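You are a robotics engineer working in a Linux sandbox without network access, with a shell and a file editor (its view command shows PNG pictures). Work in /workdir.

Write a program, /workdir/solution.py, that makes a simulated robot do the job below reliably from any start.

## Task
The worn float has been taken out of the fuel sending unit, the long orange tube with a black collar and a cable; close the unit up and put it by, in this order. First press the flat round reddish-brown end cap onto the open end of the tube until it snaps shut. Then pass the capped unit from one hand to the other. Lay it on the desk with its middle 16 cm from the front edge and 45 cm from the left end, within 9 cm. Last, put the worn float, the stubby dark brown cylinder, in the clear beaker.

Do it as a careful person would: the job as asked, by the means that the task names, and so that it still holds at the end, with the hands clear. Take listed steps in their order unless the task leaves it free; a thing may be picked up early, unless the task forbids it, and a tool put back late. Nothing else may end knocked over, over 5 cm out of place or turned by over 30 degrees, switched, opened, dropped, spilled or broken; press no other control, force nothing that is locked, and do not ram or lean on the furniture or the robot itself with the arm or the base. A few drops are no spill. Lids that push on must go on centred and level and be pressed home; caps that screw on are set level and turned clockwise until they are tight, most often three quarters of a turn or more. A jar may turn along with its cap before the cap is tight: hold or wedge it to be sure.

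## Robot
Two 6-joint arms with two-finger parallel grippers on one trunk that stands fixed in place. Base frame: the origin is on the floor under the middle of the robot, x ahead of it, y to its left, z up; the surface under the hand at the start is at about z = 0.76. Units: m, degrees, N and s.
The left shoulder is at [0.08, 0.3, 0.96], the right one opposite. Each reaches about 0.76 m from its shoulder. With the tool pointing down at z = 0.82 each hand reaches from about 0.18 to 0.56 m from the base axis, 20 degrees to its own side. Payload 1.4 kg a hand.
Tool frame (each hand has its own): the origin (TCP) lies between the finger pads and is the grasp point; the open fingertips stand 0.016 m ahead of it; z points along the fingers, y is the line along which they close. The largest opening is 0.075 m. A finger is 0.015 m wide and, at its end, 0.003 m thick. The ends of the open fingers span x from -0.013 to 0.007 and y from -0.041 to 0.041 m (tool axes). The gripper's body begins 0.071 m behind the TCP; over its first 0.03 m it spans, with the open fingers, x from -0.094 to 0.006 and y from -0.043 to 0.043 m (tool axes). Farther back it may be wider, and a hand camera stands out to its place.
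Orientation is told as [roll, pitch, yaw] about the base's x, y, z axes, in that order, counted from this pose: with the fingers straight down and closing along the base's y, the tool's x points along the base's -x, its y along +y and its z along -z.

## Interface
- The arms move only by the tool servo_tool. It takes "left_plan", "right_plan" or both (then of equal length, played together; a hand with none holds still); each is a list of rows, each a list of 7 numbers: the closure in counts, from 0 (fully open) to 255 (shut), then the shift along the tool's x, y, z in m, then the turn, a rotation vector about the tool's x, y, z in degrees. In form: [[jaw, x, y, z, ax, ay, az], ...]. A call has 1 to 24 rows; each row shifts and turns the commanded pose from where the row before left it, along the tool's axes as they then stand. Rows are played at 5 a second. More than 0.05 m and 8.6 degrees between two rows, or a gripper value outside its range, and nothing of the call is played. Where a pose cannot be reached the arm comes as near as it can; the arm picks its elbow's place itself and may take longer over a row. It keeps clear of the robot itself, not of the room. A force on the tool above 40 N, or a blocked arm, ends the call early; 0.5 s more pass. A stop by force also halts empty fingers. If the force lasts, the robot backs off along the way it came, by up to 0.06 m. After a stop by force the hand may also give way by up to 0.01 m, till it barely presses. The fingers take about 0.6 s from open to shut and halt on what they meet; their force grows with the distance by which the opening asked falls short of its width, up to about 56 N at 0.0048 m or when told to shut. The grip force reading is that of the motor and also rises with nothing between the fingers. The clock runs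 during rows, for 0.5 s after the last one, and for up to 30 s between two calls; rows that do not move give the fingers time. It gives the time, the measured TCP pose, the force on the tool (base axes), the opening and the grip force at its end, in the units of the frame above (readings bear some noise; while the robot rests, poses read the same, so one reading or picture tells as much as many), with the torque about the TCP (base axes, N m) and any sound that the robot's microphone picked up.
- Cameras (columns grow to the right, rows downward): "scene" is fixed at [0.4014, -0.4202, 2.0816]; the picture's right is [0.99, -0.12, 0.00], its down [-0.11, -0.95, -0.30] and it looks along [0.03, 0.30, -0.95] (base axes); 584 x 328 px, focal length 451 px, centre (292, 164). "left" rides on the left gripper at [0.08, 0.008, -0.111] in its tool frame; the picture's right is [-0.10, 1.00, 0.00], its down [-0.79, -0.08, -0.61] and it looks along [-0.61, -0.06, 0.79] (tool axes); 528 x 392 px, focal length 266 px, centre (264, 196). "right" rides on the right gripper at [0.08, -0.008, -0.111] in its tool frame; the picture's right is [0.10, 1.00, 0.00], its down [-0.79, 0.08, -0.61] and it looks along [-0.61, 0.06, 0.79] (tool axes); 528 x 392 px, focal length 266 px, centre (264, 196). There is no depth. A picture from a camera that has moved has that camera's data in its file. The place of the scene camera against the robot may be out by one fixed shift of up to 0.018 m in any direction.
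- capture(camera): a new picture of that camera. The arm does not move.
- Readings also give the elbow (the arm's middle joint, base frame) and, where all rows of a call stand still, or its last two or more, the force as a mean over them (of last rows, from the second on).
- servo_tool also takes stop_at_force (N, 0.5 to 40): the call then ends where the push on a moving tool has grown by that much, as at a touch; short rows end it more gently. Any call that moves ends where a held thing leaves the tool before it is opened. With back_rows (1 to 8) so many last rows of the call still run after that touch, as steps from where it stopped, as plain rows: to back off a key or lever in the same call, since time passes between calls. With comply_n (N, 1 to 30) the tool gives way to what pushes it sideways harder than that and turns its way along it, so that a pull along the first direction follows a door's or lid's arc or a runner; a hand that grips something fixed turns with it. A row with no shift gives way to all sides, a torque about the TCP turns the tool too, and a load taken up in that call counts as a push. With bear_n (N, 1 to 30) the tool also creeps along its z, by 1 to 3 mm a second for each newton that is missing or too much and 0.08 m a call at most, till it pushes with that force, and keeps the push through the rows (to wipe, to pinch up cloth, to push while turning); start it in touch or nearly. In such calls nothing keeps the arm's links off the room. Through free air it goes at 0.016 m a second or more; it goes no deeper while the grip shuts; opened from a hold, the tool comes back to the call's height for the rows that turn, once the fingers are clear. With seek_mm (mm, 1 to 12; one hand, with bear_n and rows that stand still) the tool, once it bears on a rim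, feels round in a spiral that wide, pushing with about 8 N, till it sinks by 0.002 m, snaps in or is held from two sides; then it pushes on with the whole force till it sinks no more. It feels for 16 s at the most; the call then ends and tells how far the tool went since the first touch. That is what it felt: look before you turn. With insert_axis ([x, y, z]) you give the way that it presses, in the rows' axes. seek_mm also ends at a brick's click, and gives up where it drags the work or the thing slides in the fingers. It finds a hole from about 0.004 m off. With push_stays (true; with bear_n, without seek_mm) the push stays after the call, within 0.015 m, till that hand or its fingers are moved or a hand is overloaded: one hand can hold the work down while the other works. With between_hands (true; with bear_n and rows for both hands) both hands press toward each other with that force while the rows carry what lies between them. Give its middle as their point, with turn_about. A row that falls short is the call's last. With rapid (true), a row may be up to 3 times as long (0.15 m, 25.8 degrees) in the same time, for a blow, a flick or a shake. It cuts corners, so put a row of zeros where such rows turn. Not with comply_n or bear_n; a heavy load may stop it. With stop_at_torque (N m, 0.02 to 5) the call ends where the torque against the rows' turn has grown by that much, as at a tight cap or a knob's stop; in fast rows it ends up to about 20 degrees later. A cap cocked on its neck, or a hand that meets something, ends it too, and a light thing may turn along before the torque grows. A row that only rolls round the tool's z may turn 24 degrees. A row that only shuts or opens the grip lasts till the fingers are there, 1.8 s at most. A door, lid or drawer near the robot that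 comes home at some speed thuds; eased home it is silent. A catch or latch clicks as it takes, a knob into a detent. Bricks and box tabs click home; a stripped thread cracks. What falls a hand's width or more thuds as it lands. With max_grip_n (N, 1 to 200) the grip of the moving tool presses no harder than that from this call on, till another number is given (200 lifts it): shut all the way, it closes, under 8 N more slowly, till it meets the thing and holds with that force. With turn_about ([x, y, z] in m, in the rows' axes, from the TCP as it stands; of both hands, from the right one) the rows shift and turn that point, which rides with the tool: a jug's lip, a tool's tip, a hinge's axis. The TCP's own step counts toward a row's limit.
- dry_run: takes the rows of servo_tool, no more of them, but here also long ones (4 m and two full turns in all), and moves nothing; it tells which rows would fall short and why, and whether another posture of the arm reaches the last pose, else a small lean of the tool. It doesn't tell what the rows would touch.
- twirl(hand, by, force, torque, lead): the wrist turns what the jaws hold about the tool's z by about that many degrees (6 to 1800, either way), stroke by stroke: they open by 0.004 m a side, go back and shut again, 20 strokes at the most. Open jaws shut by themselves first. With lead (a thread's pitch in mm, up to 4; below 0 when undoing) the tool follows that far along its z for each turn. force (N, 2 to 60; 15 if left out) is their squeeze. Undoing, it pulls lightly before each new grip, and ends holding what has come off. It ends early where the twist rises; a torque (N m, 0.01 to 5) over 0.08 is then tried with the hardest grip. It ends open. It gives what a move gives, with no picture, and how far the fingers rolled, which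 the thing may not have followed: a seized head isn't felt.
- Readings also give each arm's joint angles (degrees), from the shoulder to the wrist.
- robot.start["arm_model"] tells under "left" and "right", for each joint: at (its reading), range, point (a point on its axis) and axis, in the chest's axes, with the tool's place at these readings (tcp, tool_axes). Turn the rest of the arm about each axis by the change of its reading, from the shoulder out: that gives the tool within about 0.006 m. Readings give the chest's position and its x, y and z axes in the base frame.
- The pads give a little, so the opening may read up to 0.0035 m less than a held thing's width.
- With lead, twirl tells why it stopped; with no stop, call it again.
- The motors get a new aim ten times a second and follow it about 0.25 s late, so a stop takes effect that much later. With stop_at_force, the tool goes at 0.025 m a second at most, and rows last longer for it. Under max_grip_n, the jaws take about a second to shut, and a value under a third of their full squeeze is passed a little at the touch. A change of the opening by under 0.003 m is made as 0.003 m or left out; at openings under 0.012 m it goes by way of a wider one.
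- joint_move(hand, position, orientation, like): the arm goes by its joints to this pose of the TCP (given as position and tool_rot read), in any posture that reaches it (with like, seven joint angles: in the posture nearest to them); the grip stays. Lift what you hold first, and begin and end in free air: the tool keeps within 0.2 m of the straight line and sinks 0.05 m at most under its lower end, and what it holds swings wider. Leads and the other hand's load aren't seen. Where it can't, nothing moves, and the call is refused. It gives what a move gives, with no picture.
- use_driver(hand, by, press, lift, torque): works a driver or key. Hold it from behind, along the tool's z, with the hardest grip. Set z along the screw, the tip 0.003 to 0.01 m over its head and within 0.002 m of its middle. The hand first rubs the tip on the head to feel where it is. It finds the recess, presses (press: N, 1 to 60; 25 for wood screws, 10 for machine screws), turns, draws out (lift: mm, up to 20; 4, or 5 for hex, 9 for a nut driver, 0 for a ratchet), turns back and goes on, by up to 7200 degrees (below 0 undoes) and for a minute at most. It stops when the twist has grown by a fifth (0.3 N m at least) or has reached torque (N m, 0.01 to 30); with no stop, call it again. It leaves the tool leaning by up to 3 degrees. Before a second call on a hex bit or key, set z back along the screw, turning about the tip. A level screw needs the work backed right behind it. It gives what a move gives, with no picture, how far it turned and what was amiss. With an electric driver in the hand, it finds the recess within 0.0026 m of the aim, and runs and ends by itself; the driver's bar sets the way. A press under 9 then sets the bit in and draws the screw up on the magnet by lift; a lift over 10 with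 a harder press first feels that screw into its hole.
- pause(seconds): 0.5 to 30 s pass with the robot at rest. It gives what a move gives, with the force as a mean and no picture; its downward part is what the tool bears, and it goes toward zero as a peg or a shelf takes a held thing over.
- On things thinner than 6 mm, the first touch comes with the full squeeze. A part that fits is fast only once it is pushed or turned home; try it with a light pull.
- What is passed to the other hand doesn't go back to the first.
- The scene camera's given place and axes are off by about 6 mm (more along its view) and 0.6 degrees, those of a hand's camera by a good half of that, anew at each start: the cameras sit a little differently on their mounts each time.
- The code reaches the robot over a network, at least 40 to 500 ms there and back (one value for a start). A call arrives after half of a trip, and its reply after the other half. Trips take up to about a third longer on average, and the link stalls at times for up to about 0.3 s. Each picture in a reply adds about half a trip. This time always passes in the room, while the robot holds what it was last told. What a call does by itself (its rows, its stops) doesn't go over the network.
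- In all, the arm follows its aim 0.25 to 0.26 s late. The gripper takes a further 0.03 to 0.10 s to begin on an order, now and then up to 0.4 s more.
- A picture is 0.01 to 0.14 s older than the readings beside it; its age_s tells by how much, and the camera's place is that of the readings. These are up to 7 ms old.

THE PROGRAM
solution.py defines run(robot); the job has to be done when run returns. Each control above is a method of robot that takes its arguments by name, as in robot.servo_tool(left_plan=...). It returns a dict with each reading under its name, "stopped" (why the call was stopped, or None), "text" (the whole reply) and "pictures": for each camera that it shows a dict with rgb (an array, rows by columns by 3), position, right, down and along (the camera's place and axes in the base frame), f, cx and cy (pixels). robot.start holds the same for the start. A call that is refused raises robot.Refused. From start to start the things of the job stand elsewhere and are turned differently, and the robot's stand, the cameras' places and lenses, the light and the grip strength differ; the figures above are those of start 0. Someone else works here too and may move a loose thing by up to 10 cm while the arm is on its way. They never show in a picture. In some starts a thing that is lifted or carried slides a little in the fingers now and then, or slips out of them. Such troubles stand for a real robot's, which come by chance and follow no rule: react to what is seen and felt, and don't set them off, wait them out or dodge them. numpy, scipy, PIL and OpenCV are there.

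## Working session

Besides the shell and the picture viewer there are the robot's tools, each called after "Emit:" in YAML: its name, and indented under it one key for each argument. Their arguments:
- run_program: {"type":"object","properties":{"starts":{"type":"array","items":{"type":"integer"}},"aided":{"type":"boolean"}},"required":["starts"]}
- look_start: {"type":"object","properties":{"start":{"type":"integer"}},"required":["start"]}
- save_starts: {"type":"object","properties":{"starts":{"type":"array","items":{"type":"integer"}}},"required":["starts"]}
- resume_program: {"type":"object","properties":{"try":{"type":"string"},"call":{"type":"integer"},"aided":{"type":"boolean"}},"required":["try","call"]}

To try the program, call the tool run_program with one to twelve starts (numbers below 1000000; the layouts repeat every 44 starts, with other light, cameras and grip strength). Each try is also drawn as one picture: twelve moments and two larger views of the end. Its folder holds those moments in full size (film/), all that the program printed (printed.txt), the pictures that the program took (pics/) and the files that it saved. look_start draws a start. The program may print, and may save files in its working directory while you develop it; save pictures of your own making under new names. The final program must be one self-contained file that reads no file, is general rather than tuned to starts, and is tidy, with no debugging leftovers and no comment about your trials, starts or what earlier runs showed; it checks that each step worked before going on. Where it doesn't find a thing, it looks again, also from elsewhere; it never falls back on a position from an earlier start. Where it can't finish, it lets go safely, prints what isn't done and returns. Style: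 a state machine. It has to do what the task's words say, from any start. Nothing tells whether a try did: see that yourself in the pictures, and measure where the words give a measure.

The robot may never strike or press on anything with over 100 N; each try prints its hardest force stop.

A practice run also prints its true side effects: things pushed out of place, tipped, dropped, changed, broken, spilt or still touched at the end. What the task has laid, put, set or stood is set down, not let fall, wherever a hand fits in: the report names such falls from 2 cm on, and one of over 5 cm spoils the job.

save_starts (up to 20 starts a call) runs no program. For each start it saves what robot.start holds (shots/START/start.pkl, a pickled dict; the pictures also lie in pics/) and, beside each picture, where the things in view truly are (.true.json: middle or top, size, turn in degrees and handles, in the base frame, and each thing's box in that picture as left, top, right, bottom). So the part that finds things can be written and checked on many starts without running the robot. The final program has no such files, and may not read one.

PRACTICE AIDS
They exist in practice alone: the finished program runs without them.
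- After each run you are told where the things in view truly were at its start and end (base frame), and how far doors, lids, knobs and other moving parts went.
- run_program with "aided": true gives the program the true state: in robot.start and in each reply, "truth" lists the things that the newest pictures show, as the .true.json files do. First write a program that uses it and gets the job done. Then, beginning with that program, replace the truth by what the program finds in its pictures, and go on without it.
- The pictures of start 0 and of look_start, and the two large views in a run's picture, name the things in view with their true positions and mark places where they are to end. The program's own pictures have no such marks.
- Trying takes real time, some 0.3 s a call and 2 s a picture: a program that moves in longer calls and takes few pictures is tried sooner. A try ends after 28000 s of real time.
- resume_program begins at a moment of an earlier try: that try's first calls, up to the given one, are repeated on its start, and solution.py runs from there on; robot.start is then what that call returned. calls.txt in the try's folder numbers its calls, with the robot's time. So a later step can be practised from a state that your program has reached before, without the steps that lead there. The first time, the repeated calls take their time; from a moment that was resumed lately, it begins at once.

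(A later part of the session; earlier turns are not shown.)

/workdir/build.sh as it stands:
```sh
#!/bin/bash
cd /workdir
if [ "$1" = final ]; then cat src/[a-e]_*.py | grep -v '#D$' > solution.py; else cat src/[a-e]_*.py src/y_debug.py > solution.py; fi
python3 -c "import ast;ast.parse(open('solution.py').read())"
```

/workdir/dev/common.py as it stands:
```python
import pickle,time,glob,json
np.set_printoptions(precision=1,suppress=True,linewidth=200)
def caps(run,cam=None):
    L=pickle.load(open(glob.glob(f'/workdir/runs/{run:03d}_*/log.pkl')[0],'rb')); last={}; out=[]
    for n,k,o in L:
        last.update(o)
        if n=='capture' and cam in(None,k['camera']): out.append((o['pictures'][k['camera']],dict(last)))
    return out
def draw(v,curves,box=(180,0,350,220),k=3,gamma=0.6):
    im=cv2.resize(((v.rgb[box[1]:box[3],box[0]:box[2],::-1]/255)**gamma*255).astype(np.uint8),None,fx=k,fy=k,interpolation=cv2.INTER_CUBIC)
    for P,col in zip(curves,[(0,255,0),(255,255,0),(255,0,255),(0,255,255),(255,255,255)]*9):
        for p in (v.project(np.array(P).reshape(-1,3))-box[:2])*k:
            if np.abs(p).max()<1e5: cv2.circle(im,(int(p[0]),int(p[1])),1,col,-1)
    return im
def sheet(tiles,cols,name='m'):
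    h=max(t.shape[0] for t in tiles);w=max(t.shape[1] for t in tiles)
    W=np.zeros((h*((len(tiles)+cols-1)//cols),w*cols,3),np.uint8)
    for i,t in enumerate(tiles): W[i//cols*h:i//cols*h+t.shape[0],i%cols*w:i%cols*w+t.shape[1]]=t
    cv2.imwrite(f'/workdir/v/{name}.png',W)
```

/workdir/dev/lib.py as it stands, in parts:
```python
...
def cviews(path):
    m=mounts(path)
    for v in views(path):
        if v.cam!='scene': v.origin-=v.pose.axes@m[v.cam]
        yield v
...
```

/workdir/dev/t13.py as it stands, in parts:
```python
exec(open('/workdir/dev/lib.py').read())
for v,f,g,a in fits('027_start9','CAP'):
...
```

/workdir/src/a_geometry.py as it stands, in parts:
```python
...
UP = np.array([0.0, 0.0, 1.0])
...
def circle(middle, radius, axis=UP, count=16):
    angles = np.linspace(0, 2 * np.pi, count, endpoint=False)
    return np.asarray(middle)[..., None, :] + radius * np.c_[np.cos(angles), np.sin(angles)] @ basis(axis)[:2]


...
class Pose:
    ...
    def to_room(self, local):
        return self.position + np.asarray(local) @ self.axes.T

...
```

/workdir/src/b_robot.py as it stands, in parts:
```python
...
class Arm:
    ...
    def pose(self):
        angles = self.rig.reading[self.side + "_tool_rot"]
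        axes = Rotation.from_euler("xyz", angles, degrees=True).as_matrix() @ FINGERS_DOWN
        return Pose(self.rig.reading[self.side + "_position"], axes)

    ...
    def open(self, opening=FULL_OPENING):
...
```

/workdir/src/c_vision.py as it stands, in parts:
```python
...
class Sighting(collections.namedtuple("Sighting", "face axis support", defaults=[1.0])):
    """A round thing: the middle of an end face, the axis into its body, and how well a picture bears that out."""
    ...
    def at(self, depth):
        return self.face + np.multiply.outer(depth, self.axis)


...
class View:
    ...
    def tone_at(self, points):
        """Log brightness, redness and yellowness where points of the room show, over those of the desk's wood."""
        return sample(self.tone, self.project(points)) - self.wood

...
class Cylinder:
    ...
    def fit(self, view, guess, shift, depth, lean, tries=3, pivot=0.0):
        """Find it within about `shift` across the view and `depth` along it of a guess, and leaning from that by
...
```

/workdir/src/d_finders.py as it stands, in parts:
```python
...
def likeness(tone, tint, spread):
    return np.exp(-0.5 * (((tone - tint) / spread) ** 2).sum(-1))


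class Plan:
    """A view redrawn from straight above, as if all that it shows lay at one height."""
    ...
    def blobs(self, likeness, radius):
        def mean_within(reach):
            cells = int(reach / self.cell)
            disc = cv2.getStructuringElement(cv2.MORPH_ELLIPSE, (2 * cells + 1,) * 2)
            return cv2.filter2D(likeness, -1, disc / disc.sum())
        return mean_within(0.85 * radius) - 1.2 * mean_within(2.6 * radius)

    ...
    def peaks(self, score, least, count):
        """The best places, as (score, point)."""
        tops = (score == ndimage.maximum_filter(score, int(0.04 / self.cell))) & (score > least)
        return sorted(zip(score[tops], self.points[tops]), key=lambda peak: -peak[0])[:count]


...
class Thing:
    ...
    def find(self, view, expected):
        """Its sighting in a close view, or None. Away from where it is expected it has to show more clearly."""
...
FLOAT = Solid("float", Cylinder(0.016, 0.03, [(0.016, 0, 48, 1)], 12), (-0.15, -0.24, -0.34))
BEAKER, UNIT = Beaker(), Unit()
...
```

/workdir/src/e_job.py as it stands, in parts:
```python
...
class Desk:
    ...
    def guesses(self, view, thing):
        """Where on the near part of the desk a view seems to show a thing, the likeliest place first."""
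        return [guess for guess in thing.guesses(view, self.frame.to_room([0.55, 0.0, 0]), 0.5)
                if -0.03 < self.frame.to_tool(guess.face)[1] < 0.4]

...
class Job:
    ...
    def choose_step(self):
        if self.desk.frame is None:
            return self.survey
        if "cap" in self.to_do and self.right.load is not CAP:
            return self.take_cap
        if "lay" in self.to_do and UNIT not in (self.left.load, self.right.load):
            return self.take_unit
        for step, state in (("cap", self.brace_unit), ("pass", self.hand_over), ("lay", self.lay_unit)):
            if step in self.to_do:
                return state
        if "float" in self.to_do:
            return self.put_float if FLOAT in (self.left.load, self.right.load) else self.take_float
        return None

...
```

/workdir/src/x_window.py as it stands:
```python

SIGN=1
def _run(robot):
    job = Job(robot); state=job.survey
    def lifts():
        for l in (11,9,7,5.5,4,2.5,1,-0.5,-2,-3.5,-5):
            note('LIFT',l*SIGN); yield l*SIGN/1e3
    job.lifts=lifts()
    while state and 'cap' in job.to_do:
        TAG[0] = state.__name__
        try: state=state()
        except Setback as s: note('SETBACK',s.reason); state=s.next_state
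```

Emit:
run_program:
  starts: [11,14,17,7]

```text
start 11: the program ran to its end; ended at 339 s after 256 calls; force stops 0; side effects: sender is still touched; picture: runs/031_start11/film.png
truly, at the start (base frame, m): fuel sending unit middle [0.503, 0.222, 0.794], turned -160.0 degrees; desk front top [0.48, -0.285, 0.76], turned -91.0 degrees; old sender float middle [0.396, -0.092, 0.775], turned 126.0 degrees; lab beaker middle [0.586, -0.28, 0.807], turned -57.0 degrees; sender connector middle [0.404, 0.184, 0.767], turned 66.0 degrees; connector latch middle [0.387, 0.175, 0.767], turned to -0.0 degrees (shut 0.0, open 14.0); sender cable middle [0.562, 0.138, 0.782]; sender end cap middle [0.484, -0.035, 0.765], turned -91.0 degrees; fuse holder cap middle [0.722, -0.261, 0.821], turned -91.0 degrees; tester switch middle [0.723, -0.22, 0.814], turned to -10.0 degrees (shut -10.0, open 10.0); fuse dish middle [0.738, -0.354, 0.77], turned -91.0 degrees; fuel gauge tester middle [0.752, -0.21, 0.795], turned -91.0 degrees; test probe middle [0.648, -0.026, 0.768], turned 107.0 degrees; test probe middle [0.674, -0.035, 0.768], turned 103.0 degrees; tester battery middle [0.795, -0.165, 0.796], turned -91.0 degrees
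truly, at the end (base frame, m): fuel sending unit middle [0.418, 0.178, 0.87], turned 60.0 degrees; desk front top [0.48, -0.285, 0.76], turned -91.0 degrees; old sender float middle [0.396, -0.092, 0.775], turned 126.0 degrees; lab beaker middle [0.586, -0.28, 0.807], turned -57.0 degrees; sender cable middle [0.514, 0.169, 0.791]; sender end cap middle [0.308, 0.045, 0.965], turned -57.0 degrees; sender connector middle [0.398, 0.042, 0.769], turned 130.0 degrees; test probe middle [0.648, -0.026, 0.768], turned 107.0 degrees; test probe middle [0.674, -0.035, 0.768], turned 103.0 degrees; black lead plug middle [0.745, 0.013, 0.797], turned -71.0 degrees; red lead plug middle [0.763, -0.02, 0.797], turned -71.0 degrees; multimeter dial middle [0.799, 0.015, 0.801], turned to 0.0 degrees (shut 0.0, open 135.0); test lead middle [0.802, 0.029, 0.764]; multimeter middle [0.813, 0.02, 0.78], turned -71.0 degrees; test lead middle [0.822, 0.026, 0.766]
truly, parts that move: connector latch turns from 0 (shut) to 14 (open) degrees: -0 at the start, -0 to -0 on the way, -0 at the end; tester switch turns from -10 (shut) to 10 (open) degrees: -10 at the start, -10 to -10 on the way, -10 at the end; multimeter dial turns from 0 (shut) to 135 (open) degrees: 0 at the start, 0 to 0 on the way, 0 at the end; fuel gauge needle turns from 0 (shut) to 100 (open) degrees: -0 at the start, -0 to -0 on the way, -0 at the end

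start 14: the program ran to its end; ended at 102 s after 67 calls; force stops 0; side effects: sender is still touched; picture: runs/031_start14/film.png
truly, at the start (base frame, m): fuel sending unit middle [0.486, 0.15, 0.794], turned -166.0 degrees; desk front top [0.414, -0.352, 0.76], turned -97.0 degrees; old sender float middle [0.355, -0.121, 0.775], turned -58.0 degrees; lab beaker middle [0.423, -0.272, 0.807], turned -75.0 degrees; sender connector middle [0.384, 0.122, 0.767], turned 60.0 degrees; connector latch middle [0.366, 0.114, 0.767], turned to -0.0 degrees (shut 0.0, open 14.0); sender end cap middle [0.442, -0.104, 0.765], turned -97.0 degrees; fuse holder cap middle [0.657, -0.352, 0.821], turned -97.0 degrees; fuel gauge tester middle [0.692, -0.304, 0.795], turned -97.0 degrees; sender cable middle [0.537, 0.06, 0.782]; test probe middle [0.606, -0.111, 0.768], turned 101.0 degrees; test probe middle [0.631, -0.122, 0.768], turned 97.0 degrees; fuse dish middle [0.664, -0.447, 0.77], turned -97.0 degrees; tester battery middle [0.739, -0.264, 0.796], turned -97.0 degrees; red lead plug middle [0.721, -0.116, 0.797], turned -77.0 degrees; black lead plug middle [0.707, -0.082, 0.797], turned -77.0 degrees
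truly, at the end (base frame, m): fuel sending unit middle [0.457, 0.209, 0.878], turned 60.0 degrees; old sender float middle [0.355, -0.121, 0.775], turned -58.0 degrees; lab beaker middle [0.423, -0.272, 0.807], turned -75.0 degrees; sender cable middle [0.548, 0.219, 0.788]; sender end cap middle [0.386, 0.057, 0.982], turned -48.0 degrees; test probe middle [0.606, -0.111, 0.768], turned 101.0 degrees; test probe middle [0.631, -0.122, 0.768], turned 97.0 degrees; red lead plug middle [0.721, -0.116, 0.797], turned -77.0 degrees; tester switch middle [0.662, -0.312, 0.814], turned to -10.0 degrees (shut -10.0, open 10.0); fuse holder cap middle [0.657, -0.352, 0.821], turned -97.0 degrees; fuel gauge tester middle [0.692, -0.304, 0.795], turned -97.0 degrees; multimeter dial middle [0.76, -0.085, 0.801], turned to 0.0 degrees (shut 0.0, open 135.0); test lead middle [0.765, -0.072, 0.764]; tester battery middle [0.739, -0.264, 0.796], turned -97.0 degrees; multimeter middle [0.775, -0.081, 0.78], turned -77.0 degrees; test lead middle [0.785, -0.076, 0.766]
truly, parts that move: connector latch turns from 0 (shut) to 14 (open) degrees: -0 at the start, -0 to -0 on the way, -0 at the end; multimeter dial turns from 0 (shut) to 135 (open) degrees: 0 at the start, 0 to 0 on the way, 0 at the end; tester switch turns from -10 (shut) to 10 (open) degrees: -10 at the start, -10 to -10 on the way, -10 at the end; fuel gauge needle turns from 0 (shut) to 100 (open) degrees: -0 at the start, -0 to -0 on the way, -0 at the end

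start 17: the program ran to its end; ended at 205 s after 167 calls; force stops 0; side effects: sender is still touched; picture: runs/031_start17/film.png
truly, at the start (base frame, m): fuel sending unit middle [0.429, 0.291, 0.794], turned -154.0 degrees; desk front top [0.459, -0.216, 0.76], turned -85.0 degrees; old sender float middle [0.479, -0.117, 0.775], turned -38.0 degrees; lab beaker middle [0.479, -0.213, 0.807], turned -63.0 degrees; sender connector middle [0.335, 0.242, 0.767], turned 72.0 degrees; connector latch middle [0.319, 0.232, 0.767], turned to -0.0 degrees (shut 0.0, open 14.0); sender cable middle [0.497, 0.213, 0.782]; sender end cap middle [0.438, 0.033, 0.765], turned -85.0 degrees; test probe middle [0.6, 0.06, 0.768], turned 113.0 degrees; fuse holder cap middle [0.698, -0.166, 0.821], turned -85.0 degrees; five amp fuse middle [0.724, -0.256, 0.767], turned -80.0 degrees; fuse dish middle [0.724, -0.258, 0.77], turned -85.0 degrees; test probe middle [0.626, 0.053, 0.768], turned 109.0 degrees; one amp fuse middle [0.722, -0.232, 0.767], turned -90.0 degrees; tester switch middle [0.695, -0.126, 0.814], turned to -10.0 degrees (shut -10.0, open 10.0); fifteen amp fuse middle [0.729, -0.268, 0.767], turned -90.0 degrees
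truly, at the end (base frame, m): fuel sending unit middle [0.446, 0.176, 0.878], turned 56.0 degrees; desk front top [0.459, -0.216, 0.76], turned -85.0 degrees; old sender float middle [0.479, -0.117, 0.775], turned -38.0 degrees; lab beaker middle [0.479, -0.213, 0.807], turned -63.0 degrees; sender cable middle [0.536, 0.184, 0.788]; sender end cap middle [0.37, 0.027, 0.981], turned -51.0 degrees; sender connector middle [0.444, 0.038, 0.769], turned 140.0 degrees; test probe middle [0.6, 0.06, 0.768], turned 113.0 degrees; test probe middle [0.626, 0.053, 0.768], turned 109.0 degrees; black lead plug middle [0.692, 0.108, 0.797], turned -65.0 degrees; red lead plug middle [0.713, 0.078, 0.797], turned -65.0 degrees; multimeter dial middle [0.745, 0.116, 0.801], turned to 0.0 degrees (shut 0.0, open 135.0); test lead middle [0.747, 0.13, 0.764]; multimeter middle [0.758, 0.122, 0.78], turned -65.0 degrees; test lead middle [0.767, 0.129, 0.766]; fuse holder cap middle [0.698, -0.166, 0.821], turned -85.0 degrees
truly, parts that move: connector latch turns from 0 (shut) to 14 (open) degrees: -0 at the start, -0 to -0 on the way, -0 at the end; tester switch turns from -10 (shut) to 10 (open) degrees: -10 at the start, -10 to -10 on the way, -10 at the end; fuel gauge needle turns from 0 (shut) to 100 (open) degrees: -0 at the start, -0 to -0 on the way, -0 at the end; multimeter dial turns from 0 (shut) to 135 (open) degrees: 0 at the start, 0 to 0 on the way, 0 at the end; caliper slider slides from 0 (shut) to 150 (open) mm: 0 at the start, 0 to 0 on the way, 0 at the end

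start 7: the program ran to its end; ended at 140 s after 99 calls; force stops 0; side effects: sender is still touched; picture: runs/031_start7/film.png
truly, at the start (base frame, m): fuel sending unit middle [0.414, 0.185, 0.794], turned -156.0 degrees; desk front top [0.431, -0.322, 0.76], turned -86.0 degrees; old sender float middle [0.367, -0.228, 0.775], turned -114.0 degrees; lab beaker middle [0.459, -0.217, 0.807], turned 136.0 degrees; sender connector middle [0.318, 0.139, 0.767], turned 70.0 degrees; connector latch middle [0.302, 0.128, 0.767], turned to -0.0 degrees (shut 0.0, open 14.0); sender cable middle [0.479, 0.105, 0.782]; sender end cap middle [0.416, -0.073, 0.765], turned -86.0 degrees; fuse holder cap middle [0.671, -0.279, 0.821], turned -86.0 degrees; tester switch middle [0.669, -0.239, 0.814], turned to -10.0 degrees (shut -10.0, open 10.0); fuel gauge tester middle [0.696, -0.226, 0.795], turned -86.0 degrees; fuse dish middle [0.695, -0.371, 0.77], turned -86.0 degrees; test probe middle [0.578, -0.051, 0.768], turned 111.0 degrees; test probe middle [0.605, -0.058, 0.768], turned 107.0 degrees; tester battery middle [0.736, -0.178, 0.796], turned -86.0 degrees; red lead plug middle [0.692, -0.035, 0.797], turned -66.0 degrees
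truly, at the end (base frame, m): fuel sending unit middle [0.451, 0.204, 0.886], turned 62.0 degrees; desk front top [0.431, -0.322, 0.76], turned -86.0 degrees; old sender float middle [0.367, -0.228, 0.775], turned -114.0 degrees; lab beaker middle [0.459, -0.217, 0.807], turned 136.0 degrees; sender cable middle [0.542, 0.2, 0.793]; sender end cap middle [0.364, 0.068, 1.0], turned -51.0 degrees; sender connector middle [0.443, 0.058, 0.769], turned 138.0 degrees; test probe middle [0.578, -0.051, 0.768], turned 111.0 degrees; test probe middle [0.605, -0.058, 0.768], turned 107.0 degrees; red lead plug middle [0.692, -0.035, 0.797], turned -66.0 degrees; multimeter dial middle [0.725, 0.002, 0.801], turned to 0.0 degrees (shut 0.0, open 135.0); test lead middle [0.727, 0.016, 0.764]; multimeter middle [0.739, 0.008, 0.78], turned -66.0 degrees; test lead middle [0.748, 0.015, 0.766]; caliper slider middle [0.849, 0.196, 0.794], slid to 0.0 (shut 0.0, open 0.15); tester switch middle [0.669, -0.239, 0.814], turned to -10.0 degrees (shut -10.0, open 10.0)
truly, parts that move: connector latch turns from 0 (shut) to 14 (open) degrees: -0 at the start, -0 to -0 on the way, -0 at the end; tester switch turns from -10 (shut) to 10 (open) degrees: -10 at the start, -10 to -10 on the way, -10 at the end; multimeter dial turns from 0 (shut) to 135 (open) degrees: 0 at the start, 0 to 0 on the way, 0 at the end; caliper slider slides from 0 (shut) to 150 (open) mm: 0 at the start, 0 to 0 on the way, 0 at the end
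```

```bash
cd /workdir && for s in 11 14 17 7; do echo == $s; grep -E 'LIFT|mouth|SETBACK|snap|capped|cap in' runs/031_start$s/notes.txt | grep -v TEXT| sed -E 's/<\[[^]]*\] \[[^]]*\] ([0-9.]+)> moved/\1 moved/; s/ was .*//' | cut -c1-130; done
```

```text
== 11
[22] cap in right 0.044 <[ 0.9 -0.3 7.7] [0.341 0.005 0.94 ] 0.90>
[42] cap in right 0.044 <[ 0.9 -0.2 7.7] [ 0.342 -0. 0.94 ] 0.94>
[42] mouth 0.99 moved [ 5.1 28.9 -4.8] off [ 4.4 28. 63.5] [-6.1 -4.6]
[44] cap in right 0.044 <[0.8 0.2 8.2] [0.34 0.002 0.94 ] 0.85>
[44] mouth 1.00 moved [ 1.6 1.1 -1.7] off [-0.6 -0.6 27. ] [-1.8 0.3]
[44] LIFT 11
[48] mouth 0.99 moved [ 0.2 -0.7 0. ] off [ 9.8 -1.1 18.7] [0.1 0.3]
[65] SETBACK the cap did not snap shut
[67] cap in right 0.044 <[-0.1 -0.3 8.3] [0.347 0.003 0.938] 0.92>
[67] mouth 0.99 moved [ 2.9 0.6 -8.6] off [ 7.6 0.6 63. ] [0.6 0. ]
[70] cap in right 0.044 <[0.4 0.1 8.1] [ 0.346 -0. 0.938] 0.87>
[70] mouth 0.98 moved [ 1.1 1.3 -0.5] off [-0.3 1.4 29.8] [-0.4 0.3]
[70] LIFT 9
[78] mouth 0.99 moved [ 0.7 -1. -0. ] off [ 9.4 -1.3 18.9] [-0.3 -0.4]
[96] SETBACK the cap did not snap shut
[98] cap in right 0.044 <[ 0.2 -0. 8.3] [0.37 0.004 0.929] 0.88>
[98] mouth 0.99 moved [ 2.1 1.8 -7.1] off [ 3.8 1.9 62.4] [-0.5 -0.2]
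[101] cap in right 0.044 <[ 0.1 -0.9 8. ] [0.371 0.005 0.929] 0.90>
[101] mouth 1.00 moved [ 1.2 0.1 -0.7] off [ 3.2 1.8 29.9] [0. 0.4]
[101] LIFT 7
[107] mouth 0.97 moved [ 0.3 1.6 -0. ] off [ 6.9 1.7 17.3] [-0.1 0.5]
[126] SETBACK the cap did not snap shut
[128] cap in right 0.044 <[-0.3 0. 8.8] [0.368 0.006 0.93 ] 0.91>
[128] mouth 1.00 moved [ 1.9 1.3 -7.4] off [ 7.5 -1.8 62.3] [ 1.3 -0.7]
[131] cap in right 0.044 <[ 0.3 -0.5 8. ] [0.378 0.002 0.926] 0.87>
[131] mouth 0.97 moved [ 1.1 -0.4 -0.3] off [-0.7 -0.9 30. ] [-1.4 0.3]
[131] LIFT 5.5
[137] mouth 1.00 moved [ 0.1 0.4 -0. ] off [ 5.6 0.7 16.8] [-0.1 0.6]
[155] SETBACK the cap did not snap shut
[158] cap in right 0.044 <[ 1. -0.3 8.5] [0.392 0.002 0.92 ] 0.87>
[158] mouth 1.00 moved [ 1.6 4.9 -5.1] off [-6.3 3.4 62. ] [-2.5 -1. ]
[161] cap in right 0.044 <[ 0.1 -0. 8.2] [ 0.388 -0.001 0.922] 0.87>
[161] mouth 0.99 moved [ 1.4 1.4 -0.8] off [ 2.5 0.4 29.4] [-0. 0.1]
[161] LIFT 4
[170] mouth 0.99 moved [ 0.5 -0.8 0. ] off [ 5. 0.1 15.4] [0.2 0.2]
[193] SETBACK the cap did not snap shut
[196] cap in right 0.044 <[0.4 0.3 8.5] [0.399 0.001 0.917] 0.89>
[196] mouth 1.00 moved [ 0.4 1.6 -5.6] off [-9.1 0.9 60.4] [-4.4 -1.2]
[198] cap in right 0.044 <[ 0.7 -0.1 8.5] [0.394 0.004 0.919] 0.85>
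[198] mouth 0.97 moved [ 1.8 1.9 -0.8] off [-0.2 0.9 28.5] [-0.9 0.7]
[198] LIFT 2.5
[203] mouth 0.92 moved [-0.5 -1.5 0. ] off [ 2.2 -1.1 15.2] [-0.1 0.3]
[223] SETBACK the cap did not snap shut
[226] cap in right 0.044 <[0.4 0.1 8.2] [0.417 0.002 0.909] 0.94>
[226] mouth 1.00 moved [ 0.2 3.1 -4.4] off [-5.9 1.4 62.9] [-4.5 -1.2]
[230] cap in right 0.044 <[ 0.4 -0.2 8. ] [0.419 0. 0.908] 0.89>
[230] mouth 0.99 moved [ 1.2 0.9 -1. ] off [-1.3 0.3 28. ] [-2.1 0.3]
[230] LIFT 1
[235] mouth 0.89 moved [ 0.2 -0.3 0. ] off [ 1.4 -0.2 15.5] [-0.1 0.4]
[250] push 18 [434.3 188.1 856.1] [297.5 39.1 981. ] heard: snap
[255] capped <[301.4 48.2 982. ] [ 0.552 0.69 -0.467] 0.88> <[311.7 60.6 974.3] [ 0.553 0.685 -0.474] 0.50> <[300.6 47. 980.3] [ 0
== 14
[21] cap in right 0.0437 <[-0. -0.3 8.3] [0.314 0.011 0.949] 0.88>
[42] cap in right 0.0437 <[-0.7 0.1 9.2] [0.316 0.006 0.949] 0.81>
[42] mouth 0.83 moved [-26.4 -1.5 -10.5] off [-27. -1.1 60.1] [-4.9 3.6]
[45] cap in right 0.0437 <[-0.9 -0.6 9.5] [ 0.308 -0.002 0.951] 0.79>
[45] mouth 0.85 moved [ 4.9 -1.8 -2. ] off [ 3.1 -0.8 26.9] [-0.8 -0.3]
[47] cap in right 0.0437 <[-0.8 -0.6 9.7] [0.306 0.004 0.952] 0.72>
[47] mouth 0.68 moved [ 1.2 -0.1 1.8] off [-1.3 -1.4 31.3] [-2. -0.]
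[49] cap in right 0.0437 <[-1.2 -0.4 10. ] [0.301 0.001 0.954] 0.82>
[49] mouth 0.85 moved [-0.7 2. -0.1] off [-0.7 1.7 29.5] [ 1.3 -0.2]
[49] LIFT 11
[52] mouth 0.77 moved [ 1.7 0.1 -0. ] off [10.9 0.2 19.8] [-1.7 1.1]
[61] push 21 [462.5 220.5 856.4] [ 369. 55.9 1007.5] heard: snap
[66] capped <[ 378.4 62.6 1011.1] [ 0.361 0.788 -0.498] 0.61> <[ 376.8 57.6 1009.9] [ 0.389 0.82 -0.421] 0.51> <[ 374.8 63.6 1008.
== 17
[24] cap in right 0.0438 <[1.6 0.6 9. ] [0.332 0.002 0.943] 0.89>
[44] cap in right 0.0438 <[ 0.8 0.5 10.1] [ 0.325 -0.008 0.946] 0.80>
[44] mouth 0.93 moved [-11.3 0.8 -6.3] off [-8.9 2. 62.1] [-4.4 0. ]
[47] cap in right 0.0438 <[ 0.7 0.5 10.6] [ 0.316 -0.013 0.949] 0.81>
[47] mouth 0.93 moved [ 1.8 1.6 -1.8] off [ 4. 2. 28.] [ 0.3 -0.2]
[47] LIFT 11
[53] mouth 0.74 moved [ 0.8 -1.4 -0. ] off [11.1 -1.6 20.1] [-1.5 -0.1]
[72] SETBACK the cap did not snap shut
[74] cap in right 0.0438 <[ 0.2 0.2 10.7] [ 0.333 -0.005 0.943] 0.82>
[74] mouth 0.88 moved [ 5.5 -1.3 -9.4] off [ 3.2 -1.3 60.5] [-2.2 0.1]
[79] cap in right 0.0438 <[ 0.4 0.3 10.7] [ 0.326 -0.013 0.945] 0.74>
[79] mouth 0.92 moved [ 2.9 3.2 -3.3] off [ 4.2 2.4 26.6] [ 3.5 -1.2]
[82] cap in right 0.0438 <[ 0.4 0.7 10.8] [ 0.327 -0.016 0.945] 0.78>
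[82] mouth 0.95 moved [-1. -0.6 0.6] off [-1.5 0.2 30.1] [ 0.1 -0.7]
[82] LIFT 9
[86] mouth 0.94 moved [ 1.1 0.6 -0. ] off [ 9.2 0.7 18.3] [-0.2 -0.8]
[106] SETBACK the cap did not snap shut
[108] cap in right 0.0435 <[ 0.3 0.8 10.8] [ 0.332 -0.012 0.943] 0.74>
[108] mouth 0.94 moved [-1.4 -5.9 -8.3] off [ 0.6 -4.8 63.9] [ 1.2 -0.8]
[111] cap in right 0.0435 <[ 0.7 0.5 10.5] [ 0.327 -0.019 0.945] 0.76>
[111] mouth 0.89 moved [1.5 2.5 0.2] off [-0.3 3.2 30.5] [ 0. -0.6]
[111] LIFT 7
[120] mouth 0.87 moved [ 0.7 1.1 -0. ] off [ 7.5 0.6 16.4] [ 0.4 -1. ]
[139] SETBACK the cap did not snap shut
[142] cap in right 0.0438 <[ 0.5 0.2 10.8] [ 0.333 -0.01 0.943] 0.79>
[142] mouth 0.94 moved [-0.6 -5.4 -7.2] off [-3.8 -4. 63.4] [-0. -0.9]
[146] cap in right 0.0438 <[ 0.2 0.4 10.5] [ 0.329 -0.012 0.944] 0.76>
[146] mouth 0.89 moved [ 1.8 1.5 -1.4] off [ 3.9 2.3 29.1] [ 0.4 -0.3]
[146] LIFT 5.5
[151] mouth 0.90 moved [0.6 0.4 0. ] off [ 5.5 -0.2 16.8] [-0.1 -0.9]
[161] push 18 [452.5 191.5 860.7] [ 356.4 25.2 1002.7] heard: snap
[166] capped <[ 365.3 30.1 1002.2] [ 0.398 0.779 -0.484] 0.79> <[ 362.6 22.9 1000.8] [ 0.414 0.796 -0.442] 0.59> <[ 362.9 31.3 100
== 7
[22] cap in right 0.0432 <[0.9 0.8 9.6] [0.393 0.001 0.919] 0.92>
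[43] cap in right 0.0432 <[-0.1 0.9 11.4] [0.384 0.002 0.923] 0.80>
[43] mouth 0.97 moved [-18.9 3.1 6.3] off [-16.3 2. 74.9] [ 3.1 -3.3]
[46] cap in right 0.0432 <[-0.4 0.7 11.9] [ 0.377 -0.009 0.926] 0.78>
[46] mouth 0.87 moved [ 0.6 -0.1 -2.2] off [-0.3 0.2 26.8] [-1.4 -0.1]
[46] LIFT 11
[49] mouth 0.86 moved [ 0.2 -1. 0. ] off [ 9.7 -0.9 20.3] [-0.1 -0.6]
[67] SETBACK the cap did not snap shut
[69] cap in right 0.0433 <[-0.8 0.5 11.9] [ 0.398 -0.001 0.917] 0.86>
[69] mouth 0.73 moved [ 1.8 0.2 -5. ] off [ 3.9 -2.3 66.1] [-3. 0.3]
[71] cap in right 0.0433 <[-0.8 1. 11.8] [ 0.397 -0.004 0.918] 0.84>
[71] mouth 0.89 moved [ 5.2 -0.8 -9.8] off [23.8 -1.8 75.5] [1.3 1. ]
[73] cap in right 0.0433 <[-0.6 0.6 12.2] [0.392 0. 0.92 ] 0.78>
[73] mouth 0.88 moved [-1. 2. 0.8] off [-1.4 0.9 30.5] [-0.3 -1. ]
[73] LIFT 9
[78] mouth 0.87 moved [-0.9 0.5 0. ] off [ 6.9 0.2 18.7] [0.2 0.2]
[93] push 18 [458.2 212. 859.1] [ 362.5 61.9 1006.8] heard: snap
[98] capped <[ 371.5 69.9 1003.7] [ 0.453 0.671 -0.586] 0.75> <[ 366.5 62.8 1002.8] [ 0.481 0.698 -0.53 ] 0.63> <[ 368.8 72.3 1005
```

```bash
cd /workdir && sed -i 's/^SIGN=1/SIGN=-1/; s/for l in (11,9,7,5.5,4,2.5,1,-0.5,-2,-3.5,-5)/for l in (7,5.5,4,2.5,1,-0.5,-2,-3.5,-5,-7)/' src/x_window.py && ./build.sh && cat src/x_window.py >> solution.py
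```

```text
(no output)
```

Emit:
run_program:
  starts: [11,14,17,7,9]

```text
start 11: the program ran to its end; ended at 104 s after 71 calls; force stops 0; side effects: sender is still touched; picture: runs/032_start11/film.png
truly, at the start (base frame, m): fuel sending unit middle [0.503, 0.222, 0.794], turned -160.0 degrees; desk front top [0.48, -0.285, 0.76], turned -91.0 degrees; old sender float middle [0.396, -0.092, 0.775], turned 126.0 degrees; lab beaker middle [0.586, -0.28, 0.807], turned -57.0 degrees; sender connector middle [0.404, 0.184, 0.767], turned 66.0 degrees; connector latch middle [0.387, 0.175, 0.767], turned to -0.0 degrees (shut 0.0, open 14.0); sender cable middle [0.562, 0.138, 0.782]; sender end cap middle [0.484, -0.035, 0.765], turned -91.0 degrees; fuse holder cap middle [0.722, -0.261, 0.821], turned -91.0 degrees; tester switch middle [0.723, -0.22, 0.814], turned to -10.0 degrees (shut -10.0, open 10.0); fuse dish middle [0.738, -0.354, 0.77], turned -91.0 degrees; fuel gauge tester middle [0.752, -0.21, 0.795], turned -91.0 degrees; test probe middle [0.648, -0.026, 0.768], turned 107.0 degrees; test probe middle [0.674, -0.035, 0.768], turned 103.0 degrees; tester battery middle [0.795, -0.165, 0.796], turned -91.0 degrees
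truly, at the end (base frame, m): fuel sending unit middle [0.449, 0.214, 0.867], turned 72.0 degrees; desk front top [0.48, -0.285, 0.76], turned -91.0 degrees; old sender float middle [0.396, -0.092, 0.775], turned 126.0 degrees; lab beaker middle [0.586, -0.28, 0.807], turned -57.0 degrees; sender cable middle [0.547, 0.215, 0.794]; sender end cap middle [0.35, 0.071, 0.959], turned -52.0 degrees; sender connector middle [0.441, 0.081, 0.77], turned 133.0 degrees; test probe middle [0.648, -0.026, 0.768], turned 107.0 degrees; test probe middle [0.674, -0.035, 0.768], turned 103.0 degrees; red lead plug middle [0.763, -0.02, 0.797], turned -71.0 degrees; multimeter dial middle [0.799, 0.015, 0.801], turned to 0.0 degrees (shut 0.0, open 135.0); test lead middle [0.802, 0.029, 0.764]; multimeter middle [0.813, 0.02, 0.78], turned -71.0 degrees; test lead middle [0.822, 0.026, 0.766]; tester switch middle [0.723, -0.22, 0.814], turned to -10.0 degrees (shut -10.0, open 10.0)
truly, parts that move: connector latch turns from 0 (shut) to 14 (open) degrees: -0 at the start, -0 to -0 on the way, -0 at the end; tester switch turns from -10 (shut) to 10 (open) degrees: -10 at the start, -10 to -10 on the way, -10 at the end; multimeter dial turns from 0 (shut) to 135 (open) degrees: 0 at the start, 0 to 0 on the way, 0 at the end; fuel gauge needle turns from 0 (shut) to 100 (open) degrees: -0 at the start, -0 to -0 on the way, -0 at the end

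start 14: the program ran to its end; ended at 175 s after 131 calls; force stops 0; side effects: sender is still touched; picture: runs/032_start14/film.png
truly, at the start (base frame, m): fuel sending unit middle [0.486, 0.15, 0.794], turned -166.0 degrees; desk front top [0.414, -0.352, 0.76], turned -97.0 degrees; old sender float middle [0.355, -0.121, 0.775], turned -58.0 degrees; lab beaker middle [0.423, -0.272, 0.807], turned -75.0 degrees; sender connector middle [0.384, 0.122, 0.767], turned 60.0 degrees; connector latch middle [0.366, 0.114, 0.767], turned to -0.0 degrees (shut 0.0, open 14.0); sender end cap middle [0.442, -0.104, 0.765], turned -97.0 degrees; fuse holder cap middle [0.657, -0.352, 0.821], turned -97.0 degrees; fuel gauge tester middle [0.692, -0.304, 0.795], turned -97.0 degrees; sender cable middle [0.537, 0.06, 0.782]; test probe middle [0.606, -0.111, 0.768], turned 101.0 degrees; test probe middle [0.631, -0.122, 0.768], turned 97.0 degrees; fuse dish middle [0.664, -0.447, 0.77], turned -97.0 degrees; tester battery middle [0.739, -0.264, 0.796], turned -97.0 degrees; red lead plug middle [0.721, -0.116, 0.797], turned -77.0 degrees; black lead plug middle [0.707, -0.082, 0.797], turned -77.0 degrees
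truly, at the end (base frame, m): fuel sending unit middle [0.462, 0.205, 0.876], turned 63.0 degrees; old sender float middle [0.355, -0.121, 0.775], turned -58.0 degrees; lab beaker middle [0.423, -0.272, 0.807], turned -75.0 degrees; sender cable middle [0.552, 0.215, 0.788]; sender end cap middle [0.387, 0.055, 0.978], turned -48.0 degrees; test probe middle [0.606, -0.111, 0.768], turned 101.0 degrees; test probe middle [0.631, -0.122, 0.768], turned 97.0 degrees; red lead plug middle [0.721, -0.116, 0.797], turned -77.0 degrees; tester switch middle [0.662, -0.312, 0.814], turned to -10.0 degrees (shut -10.0, open 10.0); fuse holder cap middle [0.657, -0.352, 0.821], turned -97.0 degrees; fuel gauge tester middle [0.692, -0.304, 0.795], turned -97.0 degrees; multimeter dial middle [0.76, -0.085, 0.801], turned to 0.0 degrees (shut 0.0, open 135.0); test lead middle [0.765, -0.072, 0.764]; tester battery middle [0.739, -0.264, 0.796], turned -97.0 degrees; multimeter middle [0.775, -0.081, 0.78], turned -77.0 degrees; test lead middle [0.785, -0.076, 0.766]
truly, parts that move: connector latch turns from 0 (shut) to 14 (open) degrees: -0 at the start, -0 to -0 on the way, -0 at the end; multimeter dial turns from 0 (shut) to 135 (open) degrees: 0 at the start, 0 to 0 on the way, 0 at the end; tester switch turns from -10 (shut) to 10 (open) degrees: -10 at the start, -10 to -10 on the way, -10 at the end; fuel gauge needle turns from 0 (shut) to 100 (open) degrees: -0 at the start, -0 to -0 on the way, -0 at the end

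start 17: the program ran to its end; ended at 159 s after 126 calls; force stops 0; side effects: sender is still touched; picture: runs/032_start17/film.png
truly, at the start (base frame, m): fuel sending unit middle [0.429, 0.291, 0.794], turned -154.0 degrees; desk front top [0.459, -0.216, 0.76], turned -85.0 degrees; old sender float middle [0.479, -0.117, 0.775], turned -38.0 degrees; lab beaker middle [0.479, -0.213, 0.807], turned -63.0 degrees; sender connector middle [0.335, 0.242, 0.767], turned 72.0 degrees; connector latch middle [0.319, 0.232, 0.767], turned to -0.0 degrees (shut 0.0, open 14.0); sender cable middle [0.497, 0.213, 0.782]; sender end cap middle [0.438, 0.033, 0.765], turned -85.0 degrees; test probe middle [0.6, 0.06, 0.768], turned 113.0 degrees; fuse holder cap middle [0.698, -0.166, 0.821], turned -85.0 degrees; five amp fuse middle [0.724, -0.256, 0.767], turned -80.0 degrees; fuse dish middle [0.724, -0.258, 0.77], turned -85.0 degrees; test probe middle [0.626, 0.053, 0.768], turned 109.0 degrees; one amp fuse middle [0.722, -0.232, 0.767], turned -90.0 degrees; tester switch middle [0.695, -0.126, 0.814], turned to -10.0 degrees (shut -10.0, open 10.0); fifteen amp fuse middle [0.729, -0.268, 0.767], turned -90.0 degrees
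truly, at the end (base frame, m): fuel sending unit middle [0.458, 0.209, 0.879], turned 60.0 degrees; desk front top [0.459, -0.216, 0.76], turned -85.0 degrees; old sender float middle [0.479, -0.117, 0.775], turned -38.0 degrees; lab beaker middle [0.479, -0.213, 0.807], turned -63.0 degrees; sender cable middle [0.548, 0.214, 0.788]; sender end cap middle [0.379, 0.063, 0.985], turned -53.0 degrees; sender connector middle [0.454, 0.069, 0.769], turned 140.0 degrees; test probe middle [0.6, 0.06, 0.768], turned 113.0 degrees; test probe middle [0.626, 0.053, 0.768], turned 109.0 degrees; black lead plug middle [0.692, 0.108, 0.797], turned -65.0 degrees; red lead plug middle [0.713, 0.078, 0.797], turned -65.0 degrees; multimeter dial middle [0.745, 0.116, 0.801], turned to 0.0 degrees (shut 0.0, open 135.0); test lead middle [0.747, 0.13, 0.764]; multimeter middle [0.758, 0.122, 0.78], turned -65.0 degrees; test lead middle [0.767, 0.129, 0.766]; tester switch middle [0.695, -0.126, 0.814], turned to -10.0 degrees (shut -10.0, open 10.0)
truly, parts that move: connector latch turns from 0 (shut) to 14 (open) degrees: -0 at the start, -0 to -0 on the way, -0 at the end; tester switch turns from -10 (shut) to 10 (open) degrees: -10 at the start, -10 to -10 on the way, -10 at the end; multimeter dial turns from 0 (shut) to 135 (open) degrees: 0 at the start, 0 to 0 on the way, 0 at the end; fuel gauge needle turns from 0 (shut) to 100 (open) degrees: -0 at the start, -0 to -0 on the way, -0 at the end; caliper slider slides from 0 (shut) to 150 (open) mm: 0 at the start, 0 to 0 on the way, 0 at the end

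start 7: the program ran to its end; ended at 210 s after 153 calls; force stops 0; side effects: sender is still touched; picture: runs/032_start7/film.png
truly, at the start (base frame, m): fuel sending unit middle [0.414, 0.185, 0.794], turned -156.0 degrees; desk front top [0.431, -0.322, 0.76], turned -86.0 degrees; old sender float middle [0.367, -0.228, 0.775], turned -114.0 degrees; lab beaker middle [0.459, -0.217, 0.807], turned 136.0 degrees; sender connector middle [0.318, 0.139, 0.767], turned 70.0 degrees; connector latch middle [0.302, 0.128, 0.767], turned to -0.0 degrees (shut 0.0, open 14.0); sender cable middle [0.479, 0.105, 0.782]; sender end cap middle [0.416, -0.073, 0.765], turned -86.0 degrees; fuse holder cap middle [0.671, -0.279, 0.821], turned -86.0 degrees; tester switch middle [0.669, -0.239, 0.814], turned to -10.0 degrees (shut -10.0, open 10.0); fuel gauge tester middle [0.696, -0.226, 0.795], turned -86.0 degrees; fuse dish middle [0.695, -0.371, 0.77], turned -86.0 degrees; test probe middle [0.578, -0.051, 0.768], turned 111.0 degrees; test probe middle [0.605, -0.058, 0.768], turned 107.0 degrees; tester battery middle [0.736, -0.178, 0.796], turned -86.0 degrees; red lead plug middle [0.692, -0.035, 0.797], turned -66.0 degrees
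truly, at the end (base frame, m): fuel sending unit middle [0.462, 0.209, 0.872], turned 63.0 degrees; desk front top [0.431, -0.322, 0.76], turned -86.0 degrees; old sender float middle [0.367, -0.228, 0.775], turned -114.0 degrees; lab beaker middle [0.459, -0.217, 0.807], turned 136.0 degrees; sender cable middle [0.557, 0.209, 0.79]; sender end cap middle [0.367, 0.067, 0.97], turned -50.0 degrees; sender connector middle [0.453, 0.071, 0.769], turned 136.0 degrees; test probe middle [0.578, -0.051, 0.768], turned 111.0 degrees; test probe middle [0.605, -0.058, 0.768], turned 107.0 degrees; multimeter dial middle [0.725, 0.002, 0.801], turned to 0.0 degrees (shut 0.0, open 135.0); test lead middle [0.727, 0.016, 0.764]; red lead plug middle [0.692, -0.035, 0.797], turned -66.0 degrees; multimeter middle [0.739, 0.008, 0.78], turned -66.0 degrees; test lead middle [0.748, 0.015, 0.766]; caliper slider middle [0.849, 0.196, 0.794], slid to 0.0 (shut 0.0, open 0.15); tester switch middle [0.669, -0.239, 0.814], turned to -10.0 degrees (shut -10.0, open 10.0)
truly, parts that move: connector latch turns from 0 (shut) to 14 (open) degrees: -0 at the start, -0 to -0 on the way, -0 at the end; tester switch turns from -10 (shut) to 10 (open) degrees: -10 at the start, -10 to -10 on the way, -10 at the end; multimeter dial turns from 0 (shut) to 135 (open) degrees: 0 at the start, 0 to 0 on the way, 0 at the end; caliper slider slides from 0 (shut) to 150 (open) mm: 0 at the start, 0 to 0 on the way, 0 at the end

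start 9: the program ran to its end; ended at 196 s after 186 calls; force stops 0; side effects: sender is still touched; picture: runs/032_start9/film.png
truly, at the start (base frame, m): fuel sending unit middle [0.413, 0.247, 0.794], turned -152.0 degrees; desk front top [0.461, -0.258, 0.76], turned -83.0 degrees; old sender float middle [0.425, -0.183, 0.775], turned -126.0 degrees; lab beaker middle [0.556, -0.154, 0.807], turned -113.0 degrees; sender connector middle [0.321, 0.196, 0.767], turned 74.0 degrees; sender cable middle [0.484, 0.172, 0.782]; connector latch middle [0.305, 0.184, 0.767], turned to -0.0 degrees (shut 0.0, open 14.0); sender end cap middle [0.431, -0.01, 0.765], turned -83.0 degrees; fuse holder cap middle [0.698, -0.201, 0.821], turned -83.0 degrees; tester switch middle [0.693, -0.16, 0.814], turned to -10.0 degrees (shut -10.0, open 10.0); test probe middle [0.592, 0.022, 0.768], turned 115.0 degrees; one amp fuse middle [0.724, -0.266, 0.767], turned -88.0 degrees; five amp fuse middle [0.727, -0.29, 0.767], turned -78.0 degrees; fuse dish middle [0.727, -0.291, 0.77], turned -83.0 degrees; one amp fuse middle [0.73, -0.277, 0.767], turned -83.0 degrees; smoked five amp fuse middle [0.73, -0.313, 0.767], turned -83.0 degrees
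truly, at the end (base frame, m): fuel sending unit middle [0.454, 0.201, 0.867], turned 59.0 degrees; old sender float middle [0.425, -0.183, 0.775], turned -126.0 degrees; lab beaker middle [0.556, -0.154, 0.807], turned -113.0 degrees; sender cable middle [0.548, 0.212, 0.786]; sender end cap middle [0.375, 0.046, 0.959], turned -42.0 degrees; sender connector middle [0.457, 0.066, 0.768], turned 141.0 degrees; test probe middle [0.592, 0.022, 0.768], turned 115.0 degrees; test probe middle [0.619, 0.017, 0.768], turned 111.0 degrees; black lead plug middle [0.683, 0.073, 0.797], turned -63.0 degrees; red lead plug middle [0.705, 0.044, 0.797], turned -63.0 degrees; multimeter dial middle [0.735, 0.083, 0.801], turned to 0.0 degrees (shut 0.0, open 135.0); test lead middle [0.737, 0.097, 0.764]; multimeter middle [0.749, 0.09, 0.78], turned -63.0 degrees; test lead middle [0.757, 0.097, 0.766]; tester switch middle [0.693, -0.16, 0.814], turned to -10.0 degrees (shut -10.0, open 10.0); fuse holder cap middle [0.698, -0.201, 0.821], turned -83.0 degrees
truly, parts that move: connector latch turns from 0 (shut) to 14 (open) degrees: -0 at the start, -0 to -0 on the way, -0 at the end; tester switch turns from -10 (shut) to 10 (open) degrees: -10 at the start, -10 to -10 on the way, -10 at the end; multimeter dial turns from 0 (shut) to 135 (open) degrees: 0 at the start, 0 to 0 on the way, 0 at the end
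```

```bash
cd /workdir && for s in 11 14 17 7 9; do echo == $s $(grep -E 'LIFT|push.*snap' runs/032_start$s/notes.txt | cut -d' ' -f2,3 | tr '\n' ' '); grep capped runs/032_start$s/notes.txt | cut -c1-200; done
```

```text
== 11 LIFT -7 push 18
[70] capped <[345.6 73.5 975.7] [ 0.508 0.738 -0.444] 0.84> <[350.6 81.7 967.6] [ 0.494 0.698 -0.518] 0.43> <[343.3 73.1 974.4] [ 0.511 0.729 -0.456] 0.89>
== 14 LIFT -7 LIFT -5.5 LIFT -4 push 18
[130] capped <[ 378.4 60.1 1007.1] [ 0.359 0.807 -0.469] 0.72> <[ 379. 64. 1009.7] [ 0.412 0.768 -0.489] 0.47> <[ 375. 60.5 1004.1] [ 0.402 0.795 -0.454] 0.76>
== 17 LIFT -7 LIFT -5.5 LIFT -4 push 15
[125] capped <[ 373.6 67.2 1007.1] [ 0.417 0.76 -0.499] 0.81> <[ 368.8 59.6 1005.9] [ 0.45 0.771 -0.45 ] 0.57> <[ 370.7 69.1 1005.8] [ 0.427 0.75 -0.505] 0.84>
== 7 LIFT -7 LIFT -5.5 LIFT -4 LIFT -2.5 push 15
[152] capped <[373.3 68.2 973.7] [ 0.507 0.7 -0.503] 0.75> <[368.9 60.5 970.9] [ 0.504 0.784 -0.364] 0.52> <[371.3 70.8 977.4] [ 0.481 0.707 -0.519] 0.77>
== 9 LIFT -7 LIFT -5.5 LIFT -4 LIFT -2.5 LIFT -1 push 15
[185] capped <[391.3 40.7 945.4] [ 0.41 0.749 -0.52 ] 0.81> <[391.2 40.7 945.2] [ 0.423 0.804 -0.418] 0.53> <[390.1 46. 949.8] [ 0.407 0.756 -0.512] 0.84>
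```

```bash
cd /workdir && cat > dev/cf.py <<'E'
exec(open('/workdir/dev/lib.py').read())
import sys
for d in sorted(glob.glob('/workdir/runs/02[467]_start*')):
    r=d.split('/')[-1]
    try: V=[v for v in cviews(r) if v.tag=='put_float']
    except Exception as e: continue
    if len(V)<3 or V[-1].cam!='scene': continue
    hand,scene=V[-2],V[-1]
    tip=hand.pose.to_room([0,0,0.104])
    b=BEAKER.find(hand,Sighting(tip,-UP))
    out=[r,hand.call]
    if b:
        foot=b.at(0.075)
        pl=Plan(hand,foot,foot[2],0.06)
        for tint,sp in((FLOAT.tint,(0.45,0.09,0.13)),):
            bl=pl.blobs(likeness(pl.tone,tint,sp)*pl.seen,0.016)
            out+=[(round(float(s),2),((p-foot)[:2]*1e3).round()) for s,p in pl.peaks(bl,0.05,1)]
        f=FLOAT.shape.fit(hand,Sighting(b.at(0.06),b.axis),0.008,0.005,4)
        out+=['fit',round(f.support,2),((f.face-b.at(0.06))*1e3).round(),np.median(hand.tone_at(circle(f.face,0.01)),0).round(2)]
    else: out.append('no beaker')
    g=BEAKER.guesses(scene,tip,0.15)[:1]; fl=FLOAT.guesses(scene,tip,0.15)[:1]
    out+=['scene']+[(round(float(x.support),2),((x.face-tip)[:2]*1e3).round()) for x in g+fl]
    print(*out)
E
python3 dev/cf.py
```

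```text
026_start4 124 (0.4, array([-32.,  -6.])) fit 0.82 [-11. -12.   2.] [-0.11 -0.33 -0.42] scene (0.77, array([-26., -20.])) (0.4, array([-12.,  -8.]))
026_start7 156 no beaker scene (0.62, array([-28.,   6.])) (0.39, array([-42.,  -4.]))
027_start10 146 (0.31, array([30., 22.])) fit 0.96 [ 2. -6.  4.] [-0.18 -0.32 -0.4 ] scene (0.74, array([-2.,  8.])) (0.33, array([-104.,  148.]))
027_start11 159 no beaker scene (0.56, array([-6.,  4.])) (0.34, array([38., 30.]))
027_start12 127 no beaker scene (0.9, array([-2.,  8.])) (0.4, array([18.,  6.]))
027_start13 129 no beaker scene (0.56, array([44., 30.])) (0.28, array([58., 34.]))
027_start14 159 no beaker scene (0.85, array([-2., 16.])) (0.35, array([-18.,   2.]))
027_start15 137 no beaker scene (0.78, array([ 2., -4.])) (0.34, array([ 10., -24.]))
027_start16 138 no beaker scene (0.74, array([ 8., -4.])) (0.43, array([-10.,  -6.]))
027_start17 164 no beaker scene (0.64, array([8., 0.])) (0.26, array([48., 24.]))
027_start18 132 no beaker scene (0.61, array([ 2., 14.])) (0.32, array([-14.,  36.]))
027_start20 130 no beaker scene (0.91, array([-20.,  -4.])) (0.37, array([-118., -150.]))
027_start9 201 (0.35, array([8., 6.])) fit 0.9 [-12.  -7.  -4.] [-0.23 -0.33 -0.4 ] scene (0.72, array([14.,  8.])) (0.4, array([6., 4.]))
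```

```bash
cd /workdir && python3 dev/show.py 4 130 20 400 260 1 026_start4:124 026_start7:156 027_start10:146 027_start11:159 027_start12:127 027_start13:129 027_start14:159 027_start15:137 027_start16:138 027_start17:164 027_start18:132 027_start20:130
```

```text
(no output)
```

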